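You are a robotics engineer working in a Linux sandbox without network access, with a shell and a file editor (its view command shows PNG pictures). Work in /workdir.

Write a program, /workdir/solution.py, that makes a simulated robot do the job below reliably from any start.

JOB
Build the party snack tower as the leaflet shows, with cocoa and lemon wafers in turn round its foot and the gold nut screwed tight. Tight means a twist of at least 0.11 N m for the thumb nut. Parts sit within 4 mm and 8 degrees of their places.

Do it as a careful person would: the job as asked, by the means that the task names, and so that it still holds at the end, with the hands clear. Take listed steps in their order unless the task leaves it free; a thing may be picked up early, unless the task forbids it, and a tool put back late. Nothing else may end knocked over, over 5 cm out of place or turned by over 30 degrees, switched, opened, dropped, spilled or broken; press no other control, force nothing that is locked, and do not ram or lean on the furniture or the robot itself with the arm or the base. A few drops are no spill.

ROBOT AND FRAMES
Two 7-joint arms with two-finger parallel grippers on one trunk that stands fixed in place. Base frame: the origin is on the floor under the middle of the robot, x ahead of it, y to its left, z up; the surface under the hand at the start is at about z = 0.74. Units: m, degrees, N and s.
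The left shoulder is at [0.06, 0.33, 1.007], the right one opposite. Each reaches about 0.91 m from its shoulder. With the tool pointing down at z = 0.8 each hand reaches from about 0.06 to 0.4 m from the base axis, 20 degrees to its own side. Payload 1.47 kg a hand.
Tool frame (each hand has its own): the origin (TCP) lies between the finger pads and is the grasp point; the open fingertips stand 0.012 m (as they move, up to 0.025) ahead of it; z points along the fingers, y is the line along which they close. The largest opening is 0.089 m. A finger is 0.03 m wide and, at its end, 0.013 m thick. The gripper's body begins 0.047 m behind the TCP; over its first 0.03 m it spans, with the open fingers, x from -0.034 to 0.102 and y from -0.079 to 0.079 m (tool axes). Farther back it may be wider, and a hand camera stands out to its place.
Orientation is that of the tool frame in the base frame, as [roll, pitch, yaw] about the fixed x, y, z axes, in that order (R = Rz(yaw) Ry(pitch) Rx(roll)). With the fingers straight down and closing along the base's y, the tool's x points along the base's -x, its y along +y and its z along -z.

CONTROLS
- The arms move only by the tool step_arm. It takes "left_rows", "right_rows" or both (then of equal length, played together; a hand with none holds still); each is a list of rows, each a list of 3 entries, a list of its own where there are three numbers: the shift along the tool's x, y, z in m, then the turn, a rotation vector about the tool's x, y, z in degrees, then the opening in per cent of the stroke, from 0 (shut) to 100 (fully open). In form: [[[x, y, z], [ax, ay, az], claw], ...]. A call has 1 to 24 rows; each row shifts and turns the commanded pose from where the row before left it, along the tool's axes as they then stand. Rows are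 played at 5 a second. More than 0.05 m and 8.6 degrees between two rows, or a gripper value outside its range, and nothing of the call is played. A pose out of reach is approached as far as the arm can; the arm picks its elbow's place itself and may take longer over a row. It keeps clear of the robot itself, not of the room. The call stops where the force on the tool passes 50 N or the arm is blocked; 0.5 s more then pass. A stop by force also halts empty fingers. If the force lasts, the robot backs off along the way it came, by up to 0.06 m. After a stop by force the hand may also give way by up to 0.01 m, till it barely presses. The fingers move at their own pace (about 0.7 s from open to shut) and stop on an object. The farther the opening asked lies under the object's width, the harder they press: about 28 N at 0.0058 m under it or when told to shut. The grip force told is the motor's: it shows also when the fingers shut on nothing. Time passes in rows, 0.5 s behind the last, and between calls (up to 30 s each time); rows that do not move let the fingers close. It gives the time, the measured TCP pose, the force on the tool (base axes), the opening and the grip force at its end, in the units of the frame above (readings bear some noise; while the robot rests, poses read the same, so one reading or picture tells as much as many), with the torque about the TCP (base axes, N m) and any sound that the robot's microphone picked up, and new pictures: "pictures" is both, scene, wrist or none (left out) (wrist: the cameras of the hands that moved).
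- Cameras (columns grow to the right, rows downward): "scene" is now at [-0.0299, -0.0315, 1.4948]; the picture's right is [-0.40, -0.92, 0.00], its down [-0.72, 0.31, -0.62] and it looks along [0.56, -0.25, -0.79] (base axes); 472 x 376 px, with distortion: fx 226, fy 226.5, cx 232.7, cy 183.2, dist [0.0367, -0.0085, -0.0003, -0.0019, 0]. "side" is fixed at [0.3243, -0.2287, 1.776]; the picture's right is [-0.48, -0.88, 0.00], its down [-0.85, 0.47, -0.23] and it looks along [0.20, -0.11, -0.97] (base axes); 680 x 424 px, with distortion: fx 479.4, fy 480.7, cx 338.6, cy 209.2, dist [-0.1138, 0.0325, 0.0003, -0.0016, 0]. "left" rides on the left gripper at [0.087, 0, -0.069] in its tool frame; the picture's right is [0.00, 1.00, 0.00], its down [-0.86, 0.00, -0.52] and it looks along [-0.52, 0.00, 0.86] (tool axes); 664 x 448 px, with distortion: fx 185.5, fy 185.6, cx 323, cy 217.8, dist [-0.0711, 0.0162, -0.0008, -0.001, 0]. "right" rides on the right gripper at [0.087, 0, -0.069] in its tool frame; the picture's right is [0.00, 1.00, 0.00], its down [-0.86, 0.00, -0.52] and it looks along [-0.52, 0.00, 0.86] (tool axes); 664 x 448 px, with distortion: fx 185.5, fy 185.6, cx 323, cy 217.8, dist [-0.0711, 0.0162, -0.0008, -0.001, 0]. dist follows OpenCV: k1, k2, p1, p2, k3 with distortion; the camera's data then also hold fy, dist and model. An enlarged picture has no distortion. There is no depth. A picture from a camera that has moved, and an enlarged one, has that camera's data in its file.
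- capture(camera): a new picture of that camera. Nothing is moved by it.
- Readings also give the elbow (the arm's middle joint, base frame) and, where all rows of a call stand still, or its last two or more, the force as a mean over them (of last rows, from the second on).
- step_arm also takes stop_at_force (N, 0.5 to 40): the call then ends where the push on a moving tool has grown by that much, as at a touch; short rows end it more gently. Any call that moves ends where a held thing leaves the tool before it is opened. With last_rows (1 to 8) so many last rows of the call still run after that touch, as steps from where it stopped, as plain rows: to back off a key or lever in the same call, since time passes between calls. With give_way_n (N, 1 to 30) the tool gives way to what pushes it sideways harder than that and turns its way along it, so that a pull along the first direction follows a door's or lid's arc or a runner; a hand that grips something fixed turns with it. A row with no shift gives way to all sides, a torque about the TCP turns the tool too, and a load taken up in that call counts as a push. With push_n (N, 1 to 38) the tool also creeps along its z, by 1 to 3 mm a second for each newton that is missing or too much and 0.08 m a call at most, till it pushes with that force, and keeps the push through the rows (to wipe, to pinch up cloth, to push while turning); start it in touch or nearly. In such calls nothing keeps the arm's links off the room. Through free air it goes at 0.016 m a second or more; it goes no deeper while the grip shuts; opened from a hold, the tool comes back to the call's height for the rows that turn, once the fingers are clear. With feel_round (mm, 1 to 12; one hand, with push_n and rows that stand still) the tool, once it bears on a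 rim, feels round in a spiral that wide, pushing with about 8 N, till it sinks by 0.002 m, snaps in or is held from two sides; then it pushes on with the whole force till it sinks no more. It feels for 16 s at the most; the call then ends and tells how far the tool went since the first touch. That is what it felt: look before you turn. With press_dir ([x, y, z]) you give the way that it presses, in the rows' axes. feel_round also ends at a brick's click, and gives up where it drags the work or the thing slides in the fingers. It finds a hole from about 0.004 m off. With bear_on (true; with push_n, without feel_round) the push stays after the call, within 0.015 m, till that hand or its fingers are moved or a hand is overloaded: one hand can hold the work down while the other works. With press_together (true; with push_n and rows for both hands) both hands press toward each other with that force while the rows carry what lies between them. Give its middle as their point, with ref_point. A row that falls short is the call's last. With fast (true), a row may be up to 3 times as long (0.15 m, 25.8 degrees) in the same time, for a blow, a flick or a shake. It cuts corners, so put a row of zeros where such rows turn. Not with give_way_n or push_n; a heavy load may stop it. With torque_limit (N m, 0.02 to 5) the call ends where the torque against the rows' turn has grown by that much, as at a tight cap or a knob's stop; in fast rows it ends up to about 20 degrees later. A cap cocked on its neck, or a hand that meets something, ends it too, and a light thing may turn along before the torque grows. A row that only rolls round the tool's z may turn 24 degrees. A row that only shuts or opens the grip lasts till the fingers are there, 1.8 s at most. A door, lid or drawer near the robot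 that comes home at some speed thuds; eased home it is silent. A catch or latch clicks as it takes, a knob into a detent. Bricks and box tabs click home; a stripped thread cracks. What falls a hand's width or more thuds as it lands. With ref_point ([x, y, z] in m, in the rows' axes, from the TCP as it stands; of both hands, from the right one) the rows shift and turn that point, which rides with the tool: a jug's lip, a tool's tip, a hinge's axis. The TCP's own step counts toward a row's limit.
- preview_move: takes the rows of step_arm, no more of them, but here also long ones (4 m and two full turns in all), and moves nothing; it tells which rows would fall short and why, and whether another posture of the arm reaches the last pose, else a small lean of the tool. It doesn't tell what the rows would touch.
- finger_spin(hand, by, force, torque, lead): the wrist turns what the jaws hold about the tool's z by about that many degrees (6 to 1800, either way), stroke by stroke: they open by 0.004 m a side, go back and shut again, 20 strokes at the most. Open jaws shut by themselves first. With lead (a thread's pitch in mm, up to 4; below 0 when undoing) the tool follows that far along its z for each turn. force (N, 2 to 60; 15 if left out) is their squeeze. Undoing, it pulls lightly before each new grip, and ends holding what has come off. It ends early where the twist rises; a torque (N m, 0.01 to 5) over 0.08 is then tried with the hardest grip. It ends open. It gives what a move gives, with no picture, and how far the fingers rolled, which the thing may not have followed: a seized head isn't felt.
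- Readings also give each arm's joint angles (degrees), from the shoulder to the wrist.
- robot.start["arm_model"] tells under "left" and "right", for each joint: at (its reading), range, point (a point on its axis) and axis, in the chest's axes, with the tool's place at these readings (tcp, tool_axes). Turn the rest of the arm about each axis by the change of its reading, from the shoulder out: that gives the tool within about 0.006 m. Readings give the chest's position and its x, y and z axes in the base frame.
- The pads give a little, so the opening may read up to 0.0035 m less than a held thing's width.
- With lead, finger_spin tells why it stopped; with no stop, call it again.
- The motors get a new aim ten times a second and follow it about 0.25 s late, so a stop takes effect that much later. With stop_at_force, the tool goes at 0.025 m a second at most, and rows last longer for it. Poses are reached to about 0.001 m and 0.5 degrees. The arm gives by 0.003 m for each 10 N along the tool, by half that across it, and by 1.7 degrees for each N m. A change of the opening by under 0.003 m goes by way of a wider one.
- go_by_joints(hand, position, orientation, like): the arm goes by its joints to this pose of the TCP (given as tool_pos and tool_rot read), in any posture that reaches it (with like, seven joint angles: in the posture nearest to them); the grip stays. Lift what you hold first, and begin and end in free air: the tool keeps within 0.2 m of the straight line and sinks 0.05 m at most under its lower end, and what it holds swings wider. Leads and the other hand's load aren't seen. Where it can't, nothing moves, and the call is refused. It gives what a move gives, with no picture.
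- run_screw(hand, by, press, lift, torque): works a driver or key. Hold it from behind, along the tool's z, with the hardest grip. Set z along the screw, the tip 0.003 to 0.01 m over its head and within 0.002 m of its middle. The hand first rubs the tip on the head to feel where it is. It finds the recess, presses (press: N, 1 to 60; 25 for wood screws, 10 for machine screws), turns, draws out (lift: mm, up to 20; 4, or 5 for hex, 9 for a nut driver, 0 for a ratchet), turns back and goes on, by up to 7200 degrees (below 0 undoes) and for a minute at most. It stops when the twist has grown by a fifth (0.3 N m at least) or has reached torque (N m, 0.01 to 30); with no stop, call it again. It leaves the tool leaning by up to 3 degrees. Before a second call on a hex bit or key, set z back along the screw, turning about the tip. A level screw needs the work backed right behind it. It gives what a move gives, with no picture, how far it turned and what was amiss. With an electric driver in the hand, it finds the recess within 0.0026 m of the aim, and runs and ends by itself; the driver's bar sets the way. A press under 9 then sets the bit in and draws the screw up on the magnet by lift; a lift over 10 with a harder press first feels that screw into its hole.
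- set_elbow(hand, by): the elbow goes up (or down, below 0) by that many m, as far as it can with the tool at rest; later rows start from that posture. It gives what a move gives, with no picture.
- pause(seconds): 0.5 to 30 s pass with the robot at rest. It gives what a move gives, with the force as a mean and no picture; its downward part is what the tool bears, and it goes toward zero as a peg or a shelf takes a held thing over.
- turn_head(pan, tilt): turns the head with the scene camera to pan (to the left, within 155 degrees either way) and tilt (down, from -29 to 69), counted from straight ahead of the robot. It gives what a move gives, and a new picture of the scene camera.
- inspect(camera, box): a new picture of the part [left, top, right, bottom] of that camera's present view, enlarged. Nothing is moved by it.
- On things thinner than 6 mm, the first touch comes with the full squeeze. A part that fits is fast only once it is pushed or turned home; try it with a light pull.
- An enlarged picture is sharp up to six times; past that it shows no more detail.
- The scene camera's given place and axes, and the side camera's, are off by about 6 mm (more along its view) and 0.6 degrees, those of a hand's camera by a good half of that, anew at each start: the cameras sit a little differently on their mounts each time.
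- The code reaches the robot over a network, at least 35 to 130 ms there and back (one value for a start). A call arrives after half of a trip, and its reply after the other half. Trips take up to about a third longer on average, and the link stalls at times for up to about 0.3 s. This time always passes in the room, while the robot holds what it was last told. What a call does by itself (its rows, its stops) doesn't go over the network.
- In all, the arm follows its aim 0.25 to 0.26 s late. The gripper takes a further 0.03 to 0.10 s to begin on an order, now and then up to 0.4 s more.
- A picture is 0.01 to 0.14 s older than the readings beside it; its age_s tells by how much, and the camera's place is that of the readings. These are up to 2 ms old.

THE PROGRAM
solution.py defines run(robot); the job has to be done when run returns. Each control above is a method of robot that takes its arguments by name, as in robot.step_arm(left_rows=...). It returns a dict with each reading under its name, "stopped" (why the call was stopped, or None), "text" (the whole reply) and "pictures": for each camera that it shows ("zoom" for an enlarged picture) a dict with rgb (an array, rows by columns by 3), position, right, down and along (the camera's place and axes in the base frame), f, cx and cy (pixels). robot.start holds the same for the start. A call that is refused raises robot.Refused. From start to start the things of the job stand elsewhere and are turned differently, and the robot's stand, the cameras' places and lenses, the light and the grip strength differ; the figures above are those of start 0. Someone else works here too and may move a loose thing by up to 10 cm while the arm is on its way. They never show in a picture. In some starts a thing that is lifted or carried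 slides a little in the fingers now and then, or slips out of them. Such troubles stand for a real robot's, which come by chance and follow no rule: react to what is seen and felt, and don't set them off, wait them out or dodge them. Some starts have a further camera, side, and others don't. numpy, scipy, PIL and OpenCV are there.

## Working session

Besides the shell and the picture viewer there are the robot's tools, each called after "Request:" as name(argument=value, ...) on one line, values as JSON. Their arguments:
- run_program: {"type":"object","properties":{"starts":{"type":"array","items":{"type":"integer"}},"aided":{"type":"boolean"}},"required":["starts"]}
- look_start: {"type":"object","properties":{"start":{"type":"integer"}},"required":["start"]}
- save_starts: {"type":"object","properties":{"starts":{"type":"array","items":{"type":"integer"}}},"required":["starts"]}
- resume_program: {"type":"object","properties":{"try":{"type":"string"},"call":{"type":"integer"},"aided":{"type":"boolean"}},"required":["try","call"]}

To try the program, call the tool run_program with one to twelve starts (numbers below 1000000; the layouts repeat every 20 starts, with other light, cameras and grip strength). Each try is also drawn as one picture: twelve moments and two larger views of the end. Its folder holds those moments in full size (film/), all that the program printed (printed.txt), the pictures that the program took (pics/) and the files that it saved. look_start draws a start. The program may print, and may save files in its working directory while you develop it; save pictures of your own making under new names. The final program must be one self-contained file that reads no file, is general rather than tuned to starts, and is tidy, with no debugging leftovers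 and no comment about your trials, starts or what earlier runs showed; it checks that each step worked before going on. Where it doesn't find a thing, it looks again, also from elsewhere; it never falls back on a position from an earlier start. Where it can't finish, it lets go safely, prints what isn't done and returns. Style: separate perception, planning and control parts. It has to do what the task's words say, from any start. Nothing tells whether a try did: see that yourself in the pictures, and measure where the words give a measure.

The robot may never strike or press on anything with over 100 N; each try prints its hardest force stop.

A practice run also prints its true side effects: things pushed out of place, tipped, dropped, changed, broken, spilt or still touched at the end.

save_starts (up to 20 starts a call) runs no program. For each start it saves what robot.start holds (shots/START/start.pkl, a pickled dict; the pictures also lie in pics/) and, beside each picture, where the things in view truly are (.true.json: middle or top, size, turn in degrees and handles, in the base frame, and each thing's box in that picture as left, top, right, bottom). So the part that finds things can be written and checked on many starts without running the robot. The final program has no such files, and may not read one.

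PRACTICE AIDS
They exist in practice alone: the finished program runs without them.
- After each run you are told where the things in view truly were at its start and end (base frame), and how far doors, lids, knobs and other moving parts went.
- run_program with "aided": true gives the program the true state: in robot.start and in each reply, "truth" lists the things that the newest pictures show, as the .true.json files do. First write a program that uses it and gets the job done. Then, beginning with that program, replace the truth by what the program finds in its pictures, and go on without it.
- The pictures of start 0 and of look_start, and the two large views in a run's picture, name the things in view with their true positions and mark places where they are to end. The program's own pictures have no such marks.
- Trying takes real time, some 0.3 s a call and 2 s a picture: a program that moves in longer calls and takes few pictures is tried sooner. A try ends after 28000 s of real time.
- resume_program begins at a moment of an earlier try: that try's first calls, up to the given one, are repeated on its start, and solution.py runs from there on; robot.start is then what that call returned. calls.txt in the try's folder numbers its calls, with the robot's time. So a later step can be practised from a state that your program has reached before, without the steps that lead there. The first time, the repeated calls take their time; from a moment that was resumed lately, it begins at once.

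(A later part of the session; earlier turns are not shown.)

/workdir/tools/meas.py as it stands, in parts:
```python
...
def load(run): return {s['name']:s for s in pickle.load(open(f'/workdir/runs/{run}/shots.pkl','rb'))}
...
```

View /workdir/view/a.png

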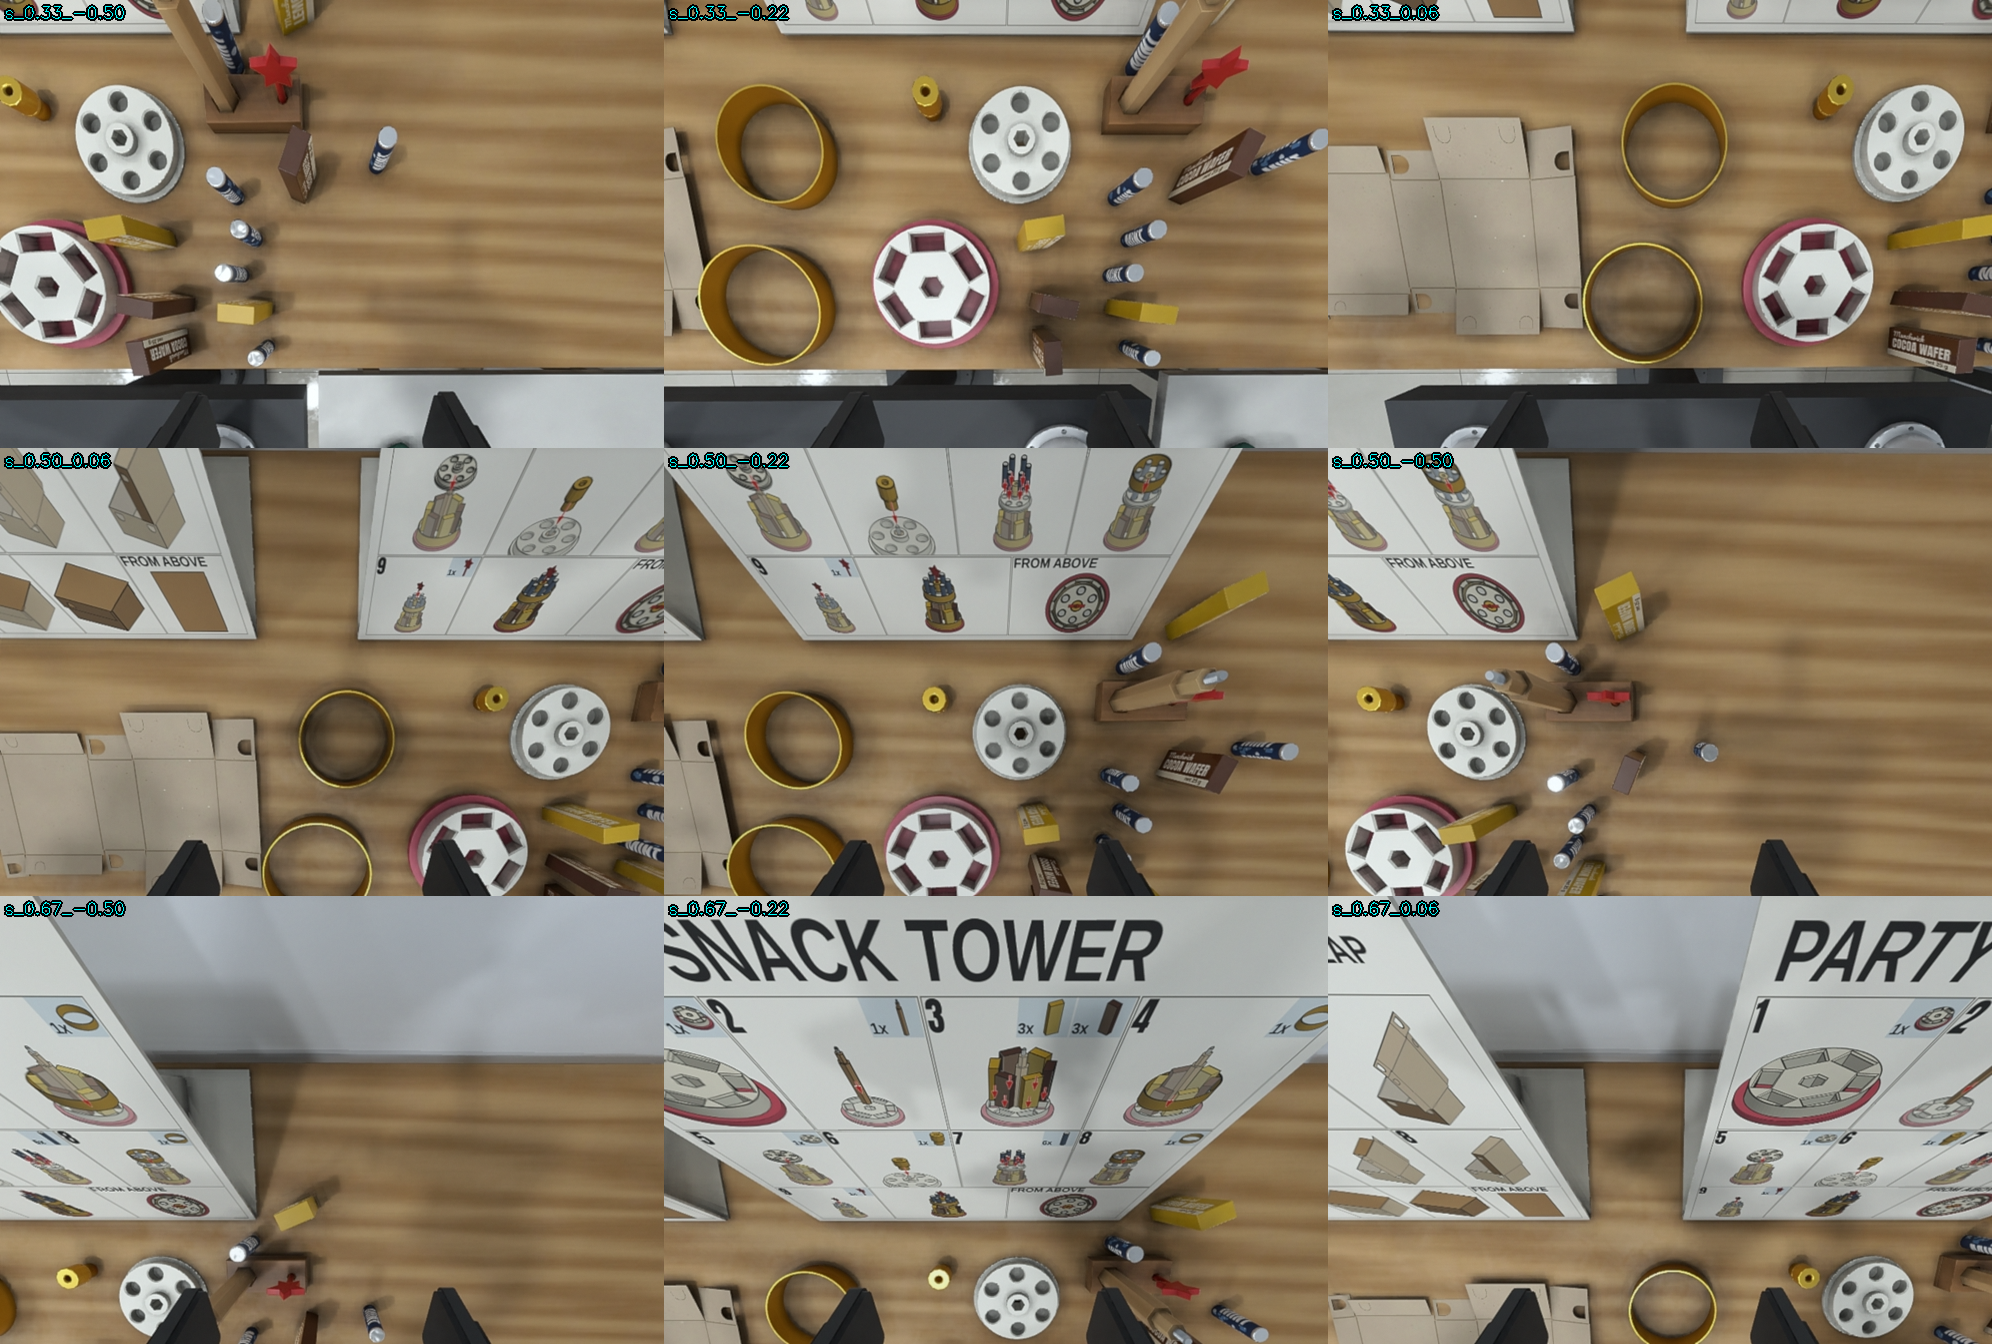

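```bash
cd /workdir && ls -la . src dev tools && cat src/a_geometry.py && cat dev/kin.py
```

```text
.:
total 56
drwxr-xr-x 10 agent agent  4096 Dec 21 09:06 .
drwxr-xr-x 22 root  root   4096 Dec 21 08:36 ..
drwxr-xr-x  2 agent agent  4096 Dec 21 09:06 dev
drwxr-xr-x  2 agent agent  4096 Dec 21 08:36 pics
drwxr-xr-x 18 agent agent  4096 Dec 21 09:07 runs
drwxr-xr-x 22 agent agent  4096 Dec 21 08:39 shots
-rw-r--r--  1 agent agent 10654 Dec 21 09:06 solution.py
drwxr-xr-x  2 agent agent  4096 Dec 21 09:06 src
drwxr-xr-x  3 agent agent  4096 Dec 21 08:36 start0
drwxr-xr-x  2 agent agent  4096 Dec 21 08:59 tools
drwxr-xr-x  2 agent agent  4096 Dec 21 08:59 view

dev:
total 20
drwxr-xr-x  2 agent agent 4096 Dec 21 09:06 .
drwxr-xr-x 10 agent agent 4096 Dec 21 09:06 ..
-rw-r--r--  1 agent agent 3251 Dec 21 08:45 base0.py
-rw-r--r--  1 agent agent 2961 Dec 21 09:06 kin.py
-rw-r--r--  1 agent agent 2352 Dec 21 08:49 kin0.py

src:
total 12
drwxr-xr-x  2 agent agent 4096 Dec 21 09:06 .
drwxr-xr-x 10 agent agent 4096 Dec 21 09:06 ..
-rw-r--r--  1 agent agent 2915 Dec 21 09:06 a_geometry.py

tools:
total 40
drwxr-xr-x  2 agent agent 4096 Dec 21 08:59 .
drwxr-xr-x 10 agent agent 4096 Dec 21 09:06 ..
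-rw-r--r--  1 agent agent 6068 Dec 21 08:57 meas.py
-rw-r--r--  1 agent agent 5839 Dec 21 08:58 meas2.py
-rw-r--r--  1 agent agent 1803 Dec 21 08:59 meas3.py
-rw-r--r--  1 agent agent  751 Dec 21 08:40 montage.py
-rw-r--r--  1 agent agent  843 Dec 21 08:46 sheet.py
-rw-r--r--  1 agent agent  228 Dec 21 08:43 truth.py
"""Builds the party snack tower with a two-armed robot.

The file has five parts: geometry and part models, perception, planning, control and the job itself.
Poses are 4 x 4 matrices in the robot's base frame; lengths are in metres and angles in degrees.
"""
import itertools

import cv2
import numpy as np
from scipy.spatial.transform import Rotation

# ======================================================================================================
# Geometry
# ======================================================================================================

X, Y, Z = np.eye(3)


def unit(vectors):
    return vectors / np.maximum(np.linalg.norm(vectors, axis=-1, keepdims=True), 1e-12)


def shift(x=0.0, y=0.0, z=0.0):
    pose = np.eye(4)
    pose[:3, 3] = x, y, z
    return pose


def turn(axis, degrees=1.0):
    pose = np.eye(4)
    pose[:3, :3] = Rotation.from_rotvec(np.radians(degrees) * np.asarray(axis, float)).as_matrix()
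    return pose


def inverse(pose):
    return np.linalg.inv(pose)


def carry(pose, points):
    """Maps points by one pose or by a stack of poses."""
    return points @ np.swapaxes(pose[..., :3, :3], -1, -2) + pose[..., None, :3, 3]


def twists(steps):
    """Poses for rows of [shift, rotation vector in radians]."""
    steps = np.atleast_2d(steps)
    poses = np.tile(np.eye(4), (len(steps), 1, 1))
    poses[:, :3, :3] = Rotation.from_rotvec(steps[:, 3:]).as_matrix()
    poses[:, :3, 3] = steps[:, :3]
    return poses


def rotation_between(first, second):
    """Rotation vector in degrees, in the first pose's axes, that turns it into the second."""
    return np.degrees(Rotation.from_matrix(first[:3, :3].T @ second[:3, :3]).as_rotvec())


def distance(first, second):
    return float(np.linalg.norm(first[:3, 3] - second[:3, 3]))


def blend(first, second, share):
    pose = first @ turn(rotation_between(first, second), share)
    pose[:3, 3] = first[:3, 3] + share * (second[:3, 3] - first[:3, 3])
    return pose


def heading(pose):
    return np.degrees(np.arctan2(pose[1, 0], pose[0, 0]))


def tilt(pose):
    return np.degrees(np.arccos(np.clip(pose[..., 2, 2], -1, 1)))


def upright(pose):
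    return shift(*pose[:3, 3]) @ turn(Z, heading(pose))


def pointing_down(yaw=0.0, pitch=0.0):
    """Tool orientation with the fingers down; at yaw 0 the hand camera is on the robot's side."""
    return turn(Z, yaw) @ turn(Y, 180 + pitch)


def polygon(radius, corners=36, centre=(0.0, 0.0), phase=0.0):
    angles = np.radians(phase) + np.arange(corners) * 2 * np.pi / corners
    return np.asarray(centre) + radius * np.c_[np.cos(angles), np.sin(angles)]


def hexagon(across_flats):
    return polygon(across_flats / np.sqrt(3), 6)


def rectangle(length, width, centre=(0.0, 0.0), angle=0.0):
    corners = np.array([[1, -1], [1, 1], [-1, 1], [-1, -1]]) * [length / 2, width / 2] + centre
    return corners @ turn(Z, angle)[:2, :2].T


class Kinematics:
    """Forward and inverse kinematics of one arm, with the elbow kept upright."""
    WRIST = 0.247

    def __init__(self, start, side):
        model = start["arm_model"][side]
        chest = shift(*start["chest position"])
        chest[:3, :3] = np.array(start["chest axes"]).T
        self.readings = np.radians(model["at"])
        self.points = carry(chest, np.array(model["point"]))
        self.axes = unit(np.array(model["axis"]) @ chest[:3, :3].T)
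        self.tool = shift(*model["tcp"])
        self.tool[:3, :3] = Rotation.from_matrix(np.array(model["tool_axes"]).T).as_matrix()
        self.tool = chest @ self.tool
        self.shoulder = self.points[0]

    def forward(self, joints):
        """Tool poses, and each joint's point and axis, for rows of joint angles in radians."""
        pose = np.tile(np.eye(4), (len(joints), 1, 1))
        points, axes = [], []
        for point, axis, angles in zip(self.points, self.axes, (joints - self.readings).T):
            points.append(pose[:, :3, :3] @ point + pose[:, :3, 3])
            axes.append(pose[:, :3, :3] @ axis)
            cross = np.cross(np.eye(3), axis)
            link = np.tile(np.eye(4), (len(joints), 1, 1))
            link[:, :3, :3] += np.sin(angles)[:, None, None] * cross + (1 - np.cos(angles))[:, None, None] * (cross @ cross)
            link[:, :3, 3] = point - link[:, :3, :3] @ point
            pose = pose @ link
        return pose @ self.tool, np.stack(points, 1), np.stack(axes, 1)

    def solve(self, tools):
        """Joint angles for a stack of tool poses, and how many degrees each stays inside the easy range."""
        goal, along = tools[:, :3, 3], tools[:, :3, 2]
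        wrist = goal - self.WRIST * along - self.shoulder
        joints = np.tile(np.radians([0.0, 10, 0, 90, 0, 70, 0]), (len(tools), 1))
        joints[:, 0] = np.arctan2(wrist[:, 1], wrist[:, 0]) * np.sign(self.axes[0, 2])
        free = [0, 1, 3, 4, 5]
        for _ in range(22):
            pose, points, axes = self.forward(joints)
            error = np.c_[goal - pose[:, :3, 3], 0.3 * (along - pose[:, :3, 2])]
            slopes = np.concatenate([np.cross(axes[:, free], pose[:, None, :3, 3] - points[:, free]),
                                     0.3 * np.cross(axes[:, free], pose[:, None, :3, 2])], 2)
            step = np.linalg.solve(slopes @ slopes.swapaxes(1, 2) + 1e-4 * np.eye(5), slopes @ error[..., None])[..., 0]
            joints[:, free] += step / np.maximum(1, np.abs(step).max(1, keepdims=True) / 0.35)
        have, want = pose[:, :3, 0], tools[:, :3, 0]
        joints[:, 6] = np.arctan2((np.cross(have, want) * axes[:, 6]).sum(1), (have * want).sum(1))
        low, high = np.array([[-130, -90, -90, 16, -110, 12, -172], [130, 90, 90, 165, 110, 150, 172]])
        margin = np.minimum(np.degrees(joints) - low, high - np.degrees(joints)).min(1)
        return joints, np.where(np.linalg.norm(error, axis=1) < 0.001, margin, -90.0)
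```

```bash
cd /workdir && cat solution.py && cat tools/sheet.py tools/truth.py && cat shots/0/pics/000_scene.true.json | head -c 2500; ls shots/0 shots/0/pics; ls runs | head -40
```

```text
"""Builds the party snack tower with a two-armed robot.

The file has five parts: geometry and part models, perception, planning, control and the job itself.
Poses are 4 x 4 matrices in the robot's base frame; lengths are in metres and angles in degrees.
"""
import itertools

import cv2
import numpy as np
from scipy.spatial.transform import Rotation

# ======================================================================================================
# Geometry
# ======================================================================================================

X, Y, Z = np.eye(3)


def unit(vectors):
    return vectors / np.maximum(np.linalg.norm(vectors, axis=-1, keepdims=True), 1e-12)


def shift(x=0.0, y=0.0, z=0.0):
    pose = np.eye(4)
    pose[:3, 3] = x, y, z
    return pose


def turn(axis, degrees=1.0):
    pose = np.eye(4)
    pose[:3, :3] = Rotation.from_rotvec(np.radians(degrees) * np.asarray(axis, float)).as_matrix()
    return pose


def inverse(pose):
    return np.linalg.inv(pose)


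def carry(pose, points):
    """Maps points by one pose or by a stack of poses."""
    return points @ np.swapaxes(pose[..., :3, :3], -1, -2) + pose[..., None, :3, 3]


def twists(steps):
    """Poses for rows of [shift, rotation vector in radians]."""
    steps = np.atleast_2d(steps)
    poses = np.tile(np.eye(4), (len(steps), 1, 1))
    poses[:, :3, :3] = Rotation.from_rotvec(steps[:, 3:]).as_matrix()
    poses[:, :3, 3] = steps[:, :3]
    return poses


def rotation_between(first, second):
    """Rotation vector in degrees, in the first pose's axes, that turns it into the second."""
    return np.degrees(Rotation.from_matrix(first[:3, :3].T @ second[:3, :3]).as_rotvec())


def distance(first, second):
    return float(np.linalg.norm(first[:3, 3] - second[:3, 3]))


def blend(first, second, share):
    pose = first @ turn(rotation_between(first, second), share)
    pose[:3, 3] = first[:3, 3] + share * (second[:3, 3] - first[:3, 3])
    return pose


def heading(pose):
    return np.degrees(np.arctan2(pose[1, 0], pose[0, 0]))


def tilt(pose):
    return np.degrees(np.arccos(np.clip(pose[..., 2, 2], -1, 1)))


def upright(pose):
    return shift(*pose[:3, 3]) @ turn(Z, heading(pose))


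def pointing_down(yaw=0.0, pitch=0.0):
    """Tool orientation with the fingers down; at yaw 0 the hand camera is on the robot's side."""
    return turn(Z, yaw) @ turn(Y, 180 + pitch)


def polygon(radius, corners=36, centre=(0.0, 0.0), phase=0.0):
    angles = np.radians(phase) + np.arange(corners) * 2 * np.pi / corners
    return np.asarray(centre) + radius * np.c_[np.cos(angles), np.sin(angles)]


def hexagon(across_flats):
    return polygon(across_flats / np.sqrt(3), 6)


def rectangle(length, width, centre=(0.0, 0.0), angle=0.0):
    corners = np.array([[1, -1], [1, 1], [-1, 1], [-1, -1]]) * [length / 2, width / 2] + centre
    return corners @ turn(Z, angle)[:2, :2].T


import numpy as np, cv2, pickle
from scipy.spatial.transform import Rotation as Rot
def rpy(a): return Rot.from_euler('xyz', a, degrees=True).as_matrix()
def rz(d): return Rot.from_euler('z', d, degrees=True).as_matrix()
def ry(d): return Rot.from_euler('y', d, degrees=True).as_matrix()
def rx(d): return Rot.from_euler('x', d, degrees=True).as_matrix()
DOWN = np.diag([-1., 1, -1])
def down(yaw, pitch=0): return rz(yaw) @ DOWN @ ry(pitch)
CAM_P = np.array([0.087, 0, -0.069]); CAM_A = np.array([-0.5171, 0, 0.8559])
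class B:
    def __init__(s, robot):
        s.r = robot; s.last = dict(robot.start); s.claw = {'left': 100, 'right': 100}; s.shots = []
    def upd(s, r):
        s.last.update({k: v for k, v in r.items() if k not in ('pictures',)}); return r
    def pose(s, h): return np.array(s.last[h + '_tool_pos']), rpy(s.last[h + '_tool_rot'])
    def rows(s, h, p, R, step=0.04, ang=8, claw=None, start=None):
        p0, R0 = start or s.pose(h)
        rv = Rot.from_matrix(R0.T @ R).as_rotvec()
        n = int(max(1, np.ceil(np.linalg.norm(p - p0) / step), np.ceil(np.degrees(np.linalg.norm(rv)) / ang)))
        out = []; Rk = R0
        for i in range(n):
            out.append([list(Rk.T @ (p - p0) / n), list(np.degrees(rv) / n), s.claw[h] if claw is None else claw])
            Rk = Rk @ Rot.from_rotvec(rv / n).as_matrix()
        return out
    def move(s, h, p, R, claw=None, step=0.04, **kw):
        p = np.array(p, float)
        if claw is not None: s.claw[h] = claw
        rows = s.rows(h, p, R, step)
        for i in range(0, len(rows), 24):
            r = s.upd(s.r.step_arm(**{h + '_rows': rows[i:i + 24]}, pictures='none', **kw))
            if r['stopped']: print('STOP', r['stopped']); break
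        p1, R1 = s.pose(h)
        print(h, 't', s.last['time'], 'err', np.round((p1 - p) * 1000, 1), np.round(np.degrees(Rot.from_matrix(R1 @ R.T).as_rotvec()), 2), s.last[h + '_joint angles'], 'F', s.last[h + '_wrist_force'], 'open', s.last[h + '_opening'])
        return r
    def grip(s, h, claw):
        s.claw[h] = claw
        r = s.upd(s.r.step_arm(**{h + '_rows': [[[0, 0, 0], [0, 0, 0], claw]]}, pictures='none'))
        print('grip', claw, r[h + '_opening'], r[h + '_finger_force']); return r
    def look_pose(s, target, dist, yaw, pitch):
        R = down(yaw, pitch)
        return np.array(target) - dist * (R @ CAM_A) - R @ CAM_P, R
    def zoom(s, h, target, width, name):
        p, R = s.pose(h)
        c = R.T @ (np.array(target) - p) - CAM_P
        z = c @ CAM_A; x = c[1] / z; y = c @ np.array([-0.8559, 0, -0.5171]) / z
        r2 = x * x + y * y; k = 1 - 0.0711 * r2 + 0.0162 * r2 * r2
        u, v = 323 + 185.5 * x * k, 217.8 + 185.5 * y * k
        hh = max(185.5 * width / 2 / z, 37)
        box = [max(0, u - hh * 1.48), max(0, v - hh), min(664, u + hh * 1.48), min(448, v + hh)]
        r = s.r.inspect(camera=h, box=[int(round(b)) for b in box])
        s.keep(r, 'zoom', h, name); return r
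    def keep(s, r, cam, h, name):
        s.upd(r)
        pic = r['pictures'][cam]
        s.shots.append(dict(name=name, hand=h, pic=pic, last={k: v for k, v in s.last.items() if k not in ('pictures', 'arm_model')}, keys=list(r.keys())))
        pickle.dump(s.shots, open('shots.pkl', 'wb'))
class Kinematics:
    """Forward and inverse kinematics of one arm, with the elbow kept upright."""
    WRIST = 0.247

    def __init__(self, start, side):
        model = start["arm_model"][side]
        chest = shift(*start["chest position"])
        chest[:3, :3] = np.array(start["chest axes"]).T
        self.readings = np.radians(model["at"])
        self.points = carry(chest, np.array(model["point"]))
        self.axes = unit(np.array(model["axis"]) @ chest[:3, :3].T)
        self.tool = shift(*model["tcp"])
        self.tool[:3, :3] = Rotation.from_matrix(np.array(model["tool_axes"]).T).as_matrix()
        self.tool = chest @ self.tool
        self.shoulder = self.points[0]

    def forward(self, joints):
        """Tool poses, and each joint's point and axis, for rows of joint angles in radians."""
        pose = np.tile(np.eye(4), (len(joints), 1, 1))
        points, axes = [], []
        for point, axis, angles in zip(self.points, self.axes, (joints - self.readings).T):
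            points.append(pose[:, :3, :3] @ point + pose[:, :3, 3])
            axes.append(pose[:, :3, :3] @ axis)
            cross = np.cross(np.eye(3), axis)
            link = np.tile(np.eye(4), (len(joints), 1, 1))
            link[:, :3, :3] += np.sin(angles)[:, None, None] * cross + (1 - np.cos(angles))[:, None, None] * (cross @ cross)
            link[:, :3, 3] = point - link[:, :3, :3] @ point
            pose = pose @ link
        return pose @ self.tool, np.stack(points, 1), np.stack(axes, 1)

    def solve(self, tools):
        """Joint angles for a stack of tool poses, and how many degrees each stays inside the easy range."""
        goal, along = tools[:, :3, 3], tools[:, :3, 2]
        wrist = goal - self.WRIST * along - self.shoulder
        joints = np.tile(np.radians([0.0, 10, 0, 90, 0, 70, 0]), (len(tools), 1))
        joints[:, 0] = np.arctan2(wrist[:, 1], wrist[:, 0]) * np.sign(self.axes[0, 2])
        free = [0, 1, 3, 4, 5]
        for _ in range(22):
            pose, points, axes = self.forward(joints)
            error = np.c_[goal - pose[:, :3, 3], 0.3 * (along - pose[:, :3, 2])]
            slopes = np.concatenate([np.cross(axes[:, free], pose[:, None, :3, 3] - points[:, free]),
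                                     0.3 * np.cross(axes[:, free], pose[:, None, :3, 2])], 2)
            step = np.linalg.solve(slopes @ slopes.swapaxes(1, 2) + 1e-4 * np.eye(5), slopes @ error[..., None])[..., 0]
            joints[:, free] += step / np.maximum(1, np.abs(step).max(1, keepdims=True) / 0.35)
        have, want = pose[:, :3, 0], tools[:, :3, 0]
        joints[:, 6] = np.arctan2((np.cross(have, want) * axes[:, 6]).sum(1), (have * want).sum(1))
        low, high = np.array([[-130, -90, -90, 16, -110, 12, -172], [130, 90, 90, 165, 110, 150, 172]])
        margin = np.minimum(np.degrees(joints) - low, high - np.degrees(joints)).min(1)
        return joints, np.where(np.linalg.norm(error, axis=1) < 0.001, margin, -90.0)
def go(b, h, T):
    q, m = Kinematics(b.r.start, h).solve(T[None])
    r = b.upd(b.r.go_by_joints(hand=h, position=list(T[:3,3]), orientation=list(Rot.from_matrix(T[:3,:3]).as_euler('xyz', degrees=True)), like=list(np.degrees(q[0]))))
    return m
def run(robot):
    b = B(robot)
    go(b, 'left', shift(0.30, 0.30, 1.08) @ pointing_down(robot.start['left_joint angles'][6] * 0 + 90))
    for i, x in enumerate((0.33, 0.5, 0.67)):
        for y in (-0.5, -0.22, 0.06)[::1 - 2 * (i % 2)]:
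            T = shift(x, y, 1.12) @ pointing_down(180, 20) @ shift(*-CAM_P)
            m = go(b, 'right', T)
            robot.pause(seconds=0.5)
            b.keep(robot.inspect(camera='right', box=[110, 0, 536, 287]), 'zoom', 'right', 's_%.2f_%.2f' % (x, y))
    pickle.dump({k: v for k, v in robot.start.items() if k != 'pictures'}, open('start.pkl', 'wb'))
    if abs(robot.start['left_tool_pos'][0] - 0.4591) < 0.0002:
        T = shift(0.45, -0.3, 1.0) @ pointing_down(90); go(b, 'right', T); aim = np.zeros(3)
        for d in [[0,0,0]]*3 + [[.0003,0,0]]*5 + [[-.0003,0,0]]*5 + [[0,0,.02]]*3 + [[0,.0003,0]]*4 + [[0,0,0]]*2 + [[0,0,.002]]*4 + [[0,0,-.068]]:
            n = 2 if abs(d[2]) > .05 else 1
            r = b.upd(robot.step_arm(right_rows=[[list(np.array(d) / n), [0,0,0], 100]] * n, pictures='none')); aim += d
            e = lambda: np.round(1000 * (T[:3,:3].T @ (b.pose('right')[0] - T[:3,3]) - aim), 1)
            e1 = e(); b.upd(robot.pause(seconds=0.5))
            print(d, e1, e(), b.last['right_tool_rot'])
import sys,pickle,cv2,numpy as np,glob,re
def sheet(ims,names,out,cols=3,w=None):
    T=[]
    for im,n in zip(ims,names):
        im=cv2.resize(np.ascontiguousarray(im),(w or 664,int((w or 664)*448/664)),interpolation=cv2.INTER_AREA if (w or 664)<664 else cv2.INTER_CUBIC)
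        cv2.putText(im,n,(4,18),0,0.55,(0,0,0),3);cv2.putText(im,n,(4,18),0,0.55,(0,255,255),1);T.append(im)
    while len(T)%cols:T.append(np.zeros_like(T[0]))
    cv2.imwrite(out,np.vstack([np.hstack(T[i:i+cols]) for i in range(0,len(T),cols)])[...,::-1])
if __name__=='__main__':
    S=pickle.load(open(sys.argv[1]+'/shots.pkl','rb'))
    S=[s for s in S if re.search(sys.argv[2],s['name'])]
    sheet([s['pic']['rgb'] for s in S],[s['name'] for s in S],'/workdir/view/a.png',int(sys.argv[3]) if len(sys.argv)>3 else 3,int(sys.argv[4]) if len(sys.argv)>4 else None)
import json,glob
def things(s):
    T={}
    for f in glob.glob(f'/workdir/shots/{s}/pics/*.true.json'):
        for t in json.load(open(f))['things']:
            T[(t['name'],tuple(t['centre']))]=t
    return list(T.values())
{"time_s": 0.0, "things": [{"name": "tower base", "centre": [0.504, -0.238, 0.757], "size": [0.17, 0.17, 0.034], "yaw": -87.0, "tilt": 0, "foot_top_z": [0.74, 0.774], "box": [209, 168, 250, 203]}, {"name": "six-sided post", "centre": [0.69, -0.485, 0.831], "size": [0.028, 0.024, 0.173], "yaw": -90.0, "tilt": 0, "foot_top_z": [0.745, 0.918], "box": [259, 111, 267, 141]}, {"name": "cocoa wafer", "centre": [0.5, -0.391, 0.786], "size": [0.04, 0.02, 0.092], "yaw": 31.0, "tilt": 0, "foot_top_z": [0.74, 0.832], "box": [258, 158, 271, 179]}, {"name": "lemon wafer", "centre": [0.447, -0.552, 0.786], "size": [0.04, 0.02, 0.092], "yaw": -171.0, "tilt": 0, "foot_top_z": [0.74, 0.832], "box": [297, 155, 312, 178]}, {"name": "cocoa wafer", "centre": [0.477, -0.48, 0.786], "size": [0.04, 0.02, 0.092], "yaw": -154.0, "tilt": 0, "foot_top_z": [0.74, 0.832], "box": [278, 156, 292, 178]}, {"name": "lemon wafer", "centre": [0.403, -0.64, 0.786], "size": [0.04, 0.02, 0.092], "yaw": -67.0, "tilt": 0, "foot_top_z":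 [0.74, 0.832], "box": [321, 156, 336, 178]}, {"name": "cocoa wafer", "centre": [0.605, -0.468, 0.786], "size": [0.04, 0.02, 0.092], "yaw": -10.0, "tilt": 0, "foot_top_z": [0.74, 0.832], "box": [263, 137, 273, 158]}, {"name": "lemon wafer", "centre": [0.732, -0.522, 0.786], "size": [0.04, 0.02, 0.092], "yaw": -75.0, "tilt": 0, "foot_top_z": [0.74, 0.832], "box": [265, 118, 271, 135]}, {"name": "upper tier", "centre": [0.674, -0.372, 0.753], "size": [0.128, 0.126, 0.026], "yaw": -90.0, "tilt": 0, "foot_top_z": [0.74, 0.766], "box": [229, 140, 255, 161]}, {"name": "mint roll", "centre": [0.389, -0.589, 0.775], "size": [0.02, 0.02, 0.07], "yaw": 173.0, "tilt": 0, "foot_top_z": [0.74, 0.81], "box": [314, 168, 323, 182]}, {"name": "mint roll", "centre": [0.728, -0.183, 0.775], "size": [0.02, 0.02, 0.07], "yaw": -74.0, "tilt": 0, "foot_top_z": [0.74, 0.81], "box": [197, 145, 203, 156]}, {"name": "mint roll", "centre": [0.678, -0.256, 0.775], "size": [0.02, 0.02, 0.07], "yaw": 145.0, "tilt": 0, "foot_top_z": [0.74, 0.81], "box": [216, 145, 221, 159]}, {"name": "mint roll", "centre": [0.485, -0.623, 0.775], "size": [0.02, 0.02, 0.07], "yaw": -52.0, "tilt": 0, "foot_top_z": [0.74, 0.81], "box": [309, 151, 316, 165]}, {"name": "mint roll", "centre": [0.694, -0.619, 0.775], "size": [0.02, 0.02, 0.07], "yaw": -68.0, "tilt": 0, "foot_top_z": [0.74, 0.81], "box": [283, 123, 289, 137]}, {"name": "mint roll", "centre": [0.51, -0.528, 0.775], "size": [0.02, 0.02, 0.07], "yaw": -37.0, shots/0:
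pics
start.pkl

shots/0/pics:
000_left.json
000_left.png
000_left.true.json
000_right.json
000_right.png
000_right.true.json
000_scene.json
000_scene.png
000_scene.true.json
000_side.json
000_side.png
000_side.true.json
002_start0
003_start0
004_start0
005_start0
006_start0
006_start1
006_start10
006_start13
006_start2
006_start3
006_start4
006_start5
006_start6
006_start7
006_start8
006_start9
```

```bash
cd /workdir && python3 tools/sheet.py runs/006_start0 . 3 600 && python3 -c "
import pickle
for r in ['002','003','004','005']:
    try:
        S=pickle.load(open(f'runs/{r}_start0/shots.pkl','rb')); print(r,[s['name'] for s in S])
    except Exception as e: print(r,e)
s=pickle.load(open('shots/0/start.pkl','rb'))
print(s.keys()); print({k:(v if k!='rgb' else v.shape) for k,v in s['pictures']['right'].items()})
S=pickle.load(open('runs/006_start0/shots.pkl','rb'));print({k:(v if k!='rgb' else v.shape) for k,v in S[0]['pic'].items()})
"; cat tools/meas2.py
```

```text
002 [Errno 2] No such file or directory: 'runs/002_start0/shots.pkl'
003 [Errno 2] No such file or directory: 'runs/003_start0/shots.pkl'
004 ['base_top', 'base_top2', 'base_top_z', 'base_0', 'base_70', 'base_-70', 'tier_top', 'tier_0', 'post_0', 'holder_0', 'star_0', 'tier_40', 'post_40', 'holder_40', 'star_40', 'tier_-40', 'post_-40', 'holder_-40', 'star_-40', 'nut_0', 'small_0', 'large_0', 'nut_-45', 'small_-45', 'large_-45', 'nut_-30', 'small_-30', 'large_-30']
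005 ['base_300', 'base_240', 'base_180', 'base_120', 'base_60', 'base_90', 'post_30', 'holder_30', 'star_30', 'post_70', 'holder_70', 'star_70', 'post_-70', 'holder_-70', 'star_-70', 'nut_0', 'small_0', 'nut_60', 'small_60', 'nut_-30', 'small_-30', 'gx_100', 'gx_50', 'gx_0', 'gy', 'own_0', 'own_25', 'own_50']
dict_keys(['stopped', 'text', 'time', 'left_tool_pos', 'left_tool_rot', 'left_wrist_force', 'left_ft_torque', 'left_opening', 'left_finger_force', 'left_joint angles', 'left_elbow', 'right_tool_pos', 'right_tool_rot', 'right_wrist_force', 'right_ft_torque', 'right_opening', 'right_finger_force', 'right_joint angles', 'right_elbow', 'chest position', 'chest axes', 'head pan, tilt', 'pictures', 'arm_model'])
{'position': array([ 0.2625, -0.5266,  1.1265]), 'right': array([-0.e+00,  1.e+00, -3.e-04]), 'down': array([8.561e-01, 1.000e-04, 5.169e-01]), 'along': array([ 5.169e-01, -2.000e-04, -8.561e-01]), 'f': 185.5, 'cx': 323.0, 'cy': 217.8, 'fy': 185.6, 'dist': array([-0.0711,  0.0162, -0.0008, -0.001 ,  0.    ]), 'model': 'radial', 'age_s': 0.032, 'rgb': (448, 664, 3)}
{'position': array([ 0.3296, -0.5007,  1.1202]), 'right': array([-0.0032, -1.    , -0.0031]), 'down': array([-0.9812,  0.0026,  0.1929]), 'along': array([-0.1929,  0.0036, -0.9812]), 'f': 267.5, 'cx': 330.4, 'cy': 337.7, 'age_s': 0.042, 'rgb': (447, 664, 3)}
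from meas import *
import meas
A=load('004_start0');B=load('005_start0');c=pickle.load(open('/workdir/view/cal1.pkl','rb'));cal={k:c[k] for k in['r%d'%i for i in range(7)]}
CAL=np.array([cal['r%d'%i] for i in range(7)])
def tri(obs):
    M=0;b=0
    for s,uv in obs:
        C,R=cam(s['pic'],CAL);p=s['pic'];d=R@[(uv[0]-p['cx']+.5)/p['f'],(uv[1]-p['cy']+.5)/p['f'],1];d/=np.linalg.norm(d);N=np.eye(3)-np.outer(d,d);M=M+N;b=b+N@C
    return np.linalg.solve(M,b)
def sil(r,z0,z1,C,n=10):
    d=np.hypot(*C[:2]);a=np.arctan2(C[1],C[0]);h=np.arccos(min(1,r/d))
    return [poly([[r*np.cos(t),r*np.sin(t),z0],[r*np.cos(t),r*np.sin(t),z1]],n,False) for t in(a-h,a+h)]
def near(e,C,m=.1): return e[0],e[1],facing(e[0],e[1],C)>m
def far(e,C,m=.1): return e[0],e[1],facing(e[0],e[1],C)<-m
def tier(p,C):
    L=[circ(p['rb'],p['hb']),near(circ(p['rb'],p['hf']),C,.2),near(circ(p['rf'],p['hf2']),C,-.05),far(circ(p['rh'],p['h']),C,-1),near(circ(p['rh'],p['hb']),C,.2),poly(ngon(p['af'],p['h']))]
    for k in range(6):
        cc=p['pr']*np.array([np.cos(np.pi/2+k*np.pi/3),np.sin(np.pi/2+k*np.pi/3)])
        L+=[near(circ(p['ph'],p['hb']-p['cd'],cc,24),C,0),far(circ(p['ph']+p['ch'],p['hb'],cc,24),C,0)]
    return pack(L)
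def hexv(af,z0,z1,C,n=6,ph=0):
    V=ngon(af,0,n,ph);L=[]
    for i in range(n):
        f=[((C-V[i])*(V[i]+V[(i+j)%n])).sum()>0 for j in(-1,1)]
        P,T=poly([V[i]+[0,0,z0],V[i]+[0,0,z1]],12,False);L.append((P,T,np.full(12,f[0]!=f[1] or (n==6 and f[0]))))
    return L
def post(p,C):
    return pack(hexv(p['a1'],.04,p['h1'],C)+hexv(p['a2'],p['h1']+.003,p['h2'],C)+[near(poly(ngon(p['a1'],p['h1'])),C),near(poly(ngon(p['a2'],p['h1'])),C),near(poly(ngon(p['a2'],p['h2'])),C),near(circ(p['rs'],p['h2'],n=24),C,.3),circ(p['rt'],.173,n=24)]+sil(p['rs'],p['h2']+.002,.17,C))
def nut(p,C):
    return pack([poly(ngon(p['af'],p['h'],12),4),near(poly(ngon(p['af'],p['h1'],12),4),C,.2),near(circ(p['rn'],0),C,.2),circ(p['ri'],p['h'],n=24),near(circ(p['ri2'],p['h']-p['ri']+p['ri2'],n=24),C)]+sil(p['rn'],0.001,p['h1']-.005,C)+hexv(p['af'],p['h1'],p['h'],C,12))
def collar(p,C):
    return pack([circ(p['ro'],p['h']),circ(p['ri'],p['h']),near(circ(p['ro'],0),C,.2),far(circ(p['ri'],0),C,.2)])
def star(p,C):
    a=np.pi/2+np.arange(10)*np.pi/5;r=np.array([p['ro'],p['ri']]*5);L=[]
    for sg in(1,-1):
        V=np.c_[r*np.cos(a),np.full(10,sg*p['t']/2),r*np.sin(a)];P,T=poly(V,6);N=np.cross(T,[0,1,0]);N*=np.sign((N*P).sum(1))[:,None]
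        L.append((P,T,(C[1]*sg>0)|(((C-P)*N).sum(1)>0.03)))
    return pack(L+sil(p['rs'],-.04,-.024,C))
if __name__=='__main__':
    w=sys.argv[1]
    if w=='tier':
        S=[A[k] for k in A if k.startswith('tier')]
        p=dict(cal,x=.674,y=-.372,z=.74,yaw=np.radians(-90),rb=.057,hb=.018,hf=.004,hf2=.004,rf=.063,rh=.016,h=.026,af=.0166,pr=.042,ph=.0105,ch=.0015,cd=.0015)
        p=fit(S,tier,p,['x','y','rb','hb','pr','rh'],(8,6,5))
        p=fit(S,tier,p,['x','y','yaw','rb','hb','hf','hf2','rf','rh','h','af','pr','ph','ch'],(5,4,3,2,2),show=4,ming=3)
    if w=='post':
        S=[B[k] for k in B if k.startswith('post')]
        p=dict(cal,x=.69,y=-.485,z=.745,yaw=np.radians(-90),a1=.024,a2=.016,h1=.135,h2=.158,rs=.004,rt=.003)
        print(tri([(B['post_30'],(328,125)),(B['post_70'],(328,585-448))]),tri([(B['post_30'],(328,226)),(B['post_70'],(330,680-448)),(B['post_-70'],(997-664,680-448))]))
        p=fit(S,post,p,['x','y','h1','h2','a1','a2'],(10,8,6),ming=3)
        p=fit(S,post,p,['x','y','yaw','h1','h2','a1','a2','rs','rt','z'],(5,4,3,2,2),show=4,ming=3)
    if w=='nut':
        S=[B[k] for k in B if k.startswith('nut')]
        from sheet import sheet
        c=[]
        for s in S:
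            m=s['pic']['rgb'].astype(int);k=(m[...,0]>150)&(m[...,1]>.72*m[...,0])&(m[...,2]<.45*m[...,0]);k[:100]=0;k[:,:200]=0;k[:,450:]=0
            n,l,st,ce=cv2.connectedComponentsWithStats(k.astype(np.uint8));c.append((s,ce[1+st[1:,4].argmax()]))
        q=tri(c);print(q)
        p=dict(cal,x=q[0],y=q[1],z=.74,yaw=0,af=.028,h=q[2]-.74,h1=.018,rn=.011,ri=.0055,ri2=.004)
        p=fit(S,nut,p,['x','y','h','af','rn','h1'],(12,10,8,6),ming=3)
        p=fit(S,nut,p,['x','y','yaw','h','af','rn','h1','ri','ri2'],(5,4,4,3,2,2),show=3,ming=3)
    if w=='small':
        S=[B[k] for k in B if k.startswith('small')]
        p=dict(cal,x=.645,y=-.02,z=.74,yaw=0,ro=.06,ri=.058,h=.03)
        best=[]
        for s in S:
            m=s['pic']['rgb'].astype(np.float32);best.append(cv2.GaussianBlur(((m[...,1]>.7*m[...,0])&(m[...,2]<.48*m[...,0])&(m[...,0]>130)).astype(np.float32),(0,0),2))
        def sc(v):
            P=circ(v[2],.74+v[3],v[:2])[0];t=0
            for s,m in zip(S,best):
                u=proj(s['pic'],CAL,P).astype(np.float32);t+=cv2.remap(m,u[None,:,0],u[None,:,1],1).mean()
            return -t
        from scipy.optimize import differential_evolution as de
        v=de(sc,[(.6,.7),(-.06,.02),(.05,.07),(.02,.04)],maxiter=40,popsize=12,seed=1).x;print(v)
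        p.update(x=v[0],y=v[1],ro=v[2]+.001,ri=v[2]-.001,h=v[3])
        p=fit(S,collar,p,['x','y','h','ro','ri'],(3,3,2,2),show=3,ming=3)
        S=[B[k] for k in ('base_300','base_240','base_180','base_120','base_60','base_90')]+[A[k] for k in ('base_top2','base_0','base_70')]
        p.update(x=.479,y=-.045,ro=.0765,ri=.0745,h=.034)
        p=fit(S,collar,p,['x','y','h','ro','ri'],(3,3,2,2),ming=3)
    if w=='star':
        S=[B['star_30'],B['star_70'],B['star_-70'],A['star_0'],A['star_40'],A['star_-40']]
        c=[]
        q=tri([(B['star_30'],(1635-1328,222)),(A['star_0'],(1632-1328,240)),(A['star_40'],(1613-1328,668-448))]);print(q)
        p=dict(cal,x=.69,y=q[1],z=q[2],yaw=np.radians(-90),ro=.025,ri=.011,t=.008,rs=.004)
        p=fit(S,star,p,['x','y','z','ro','ri'],(14,10,8,6))
        p=fit(S,star,p,['x','y','z','ro','ri','t','rs','yaw','tx','ty'],(6,5,4,3,2,2),show=4)
```

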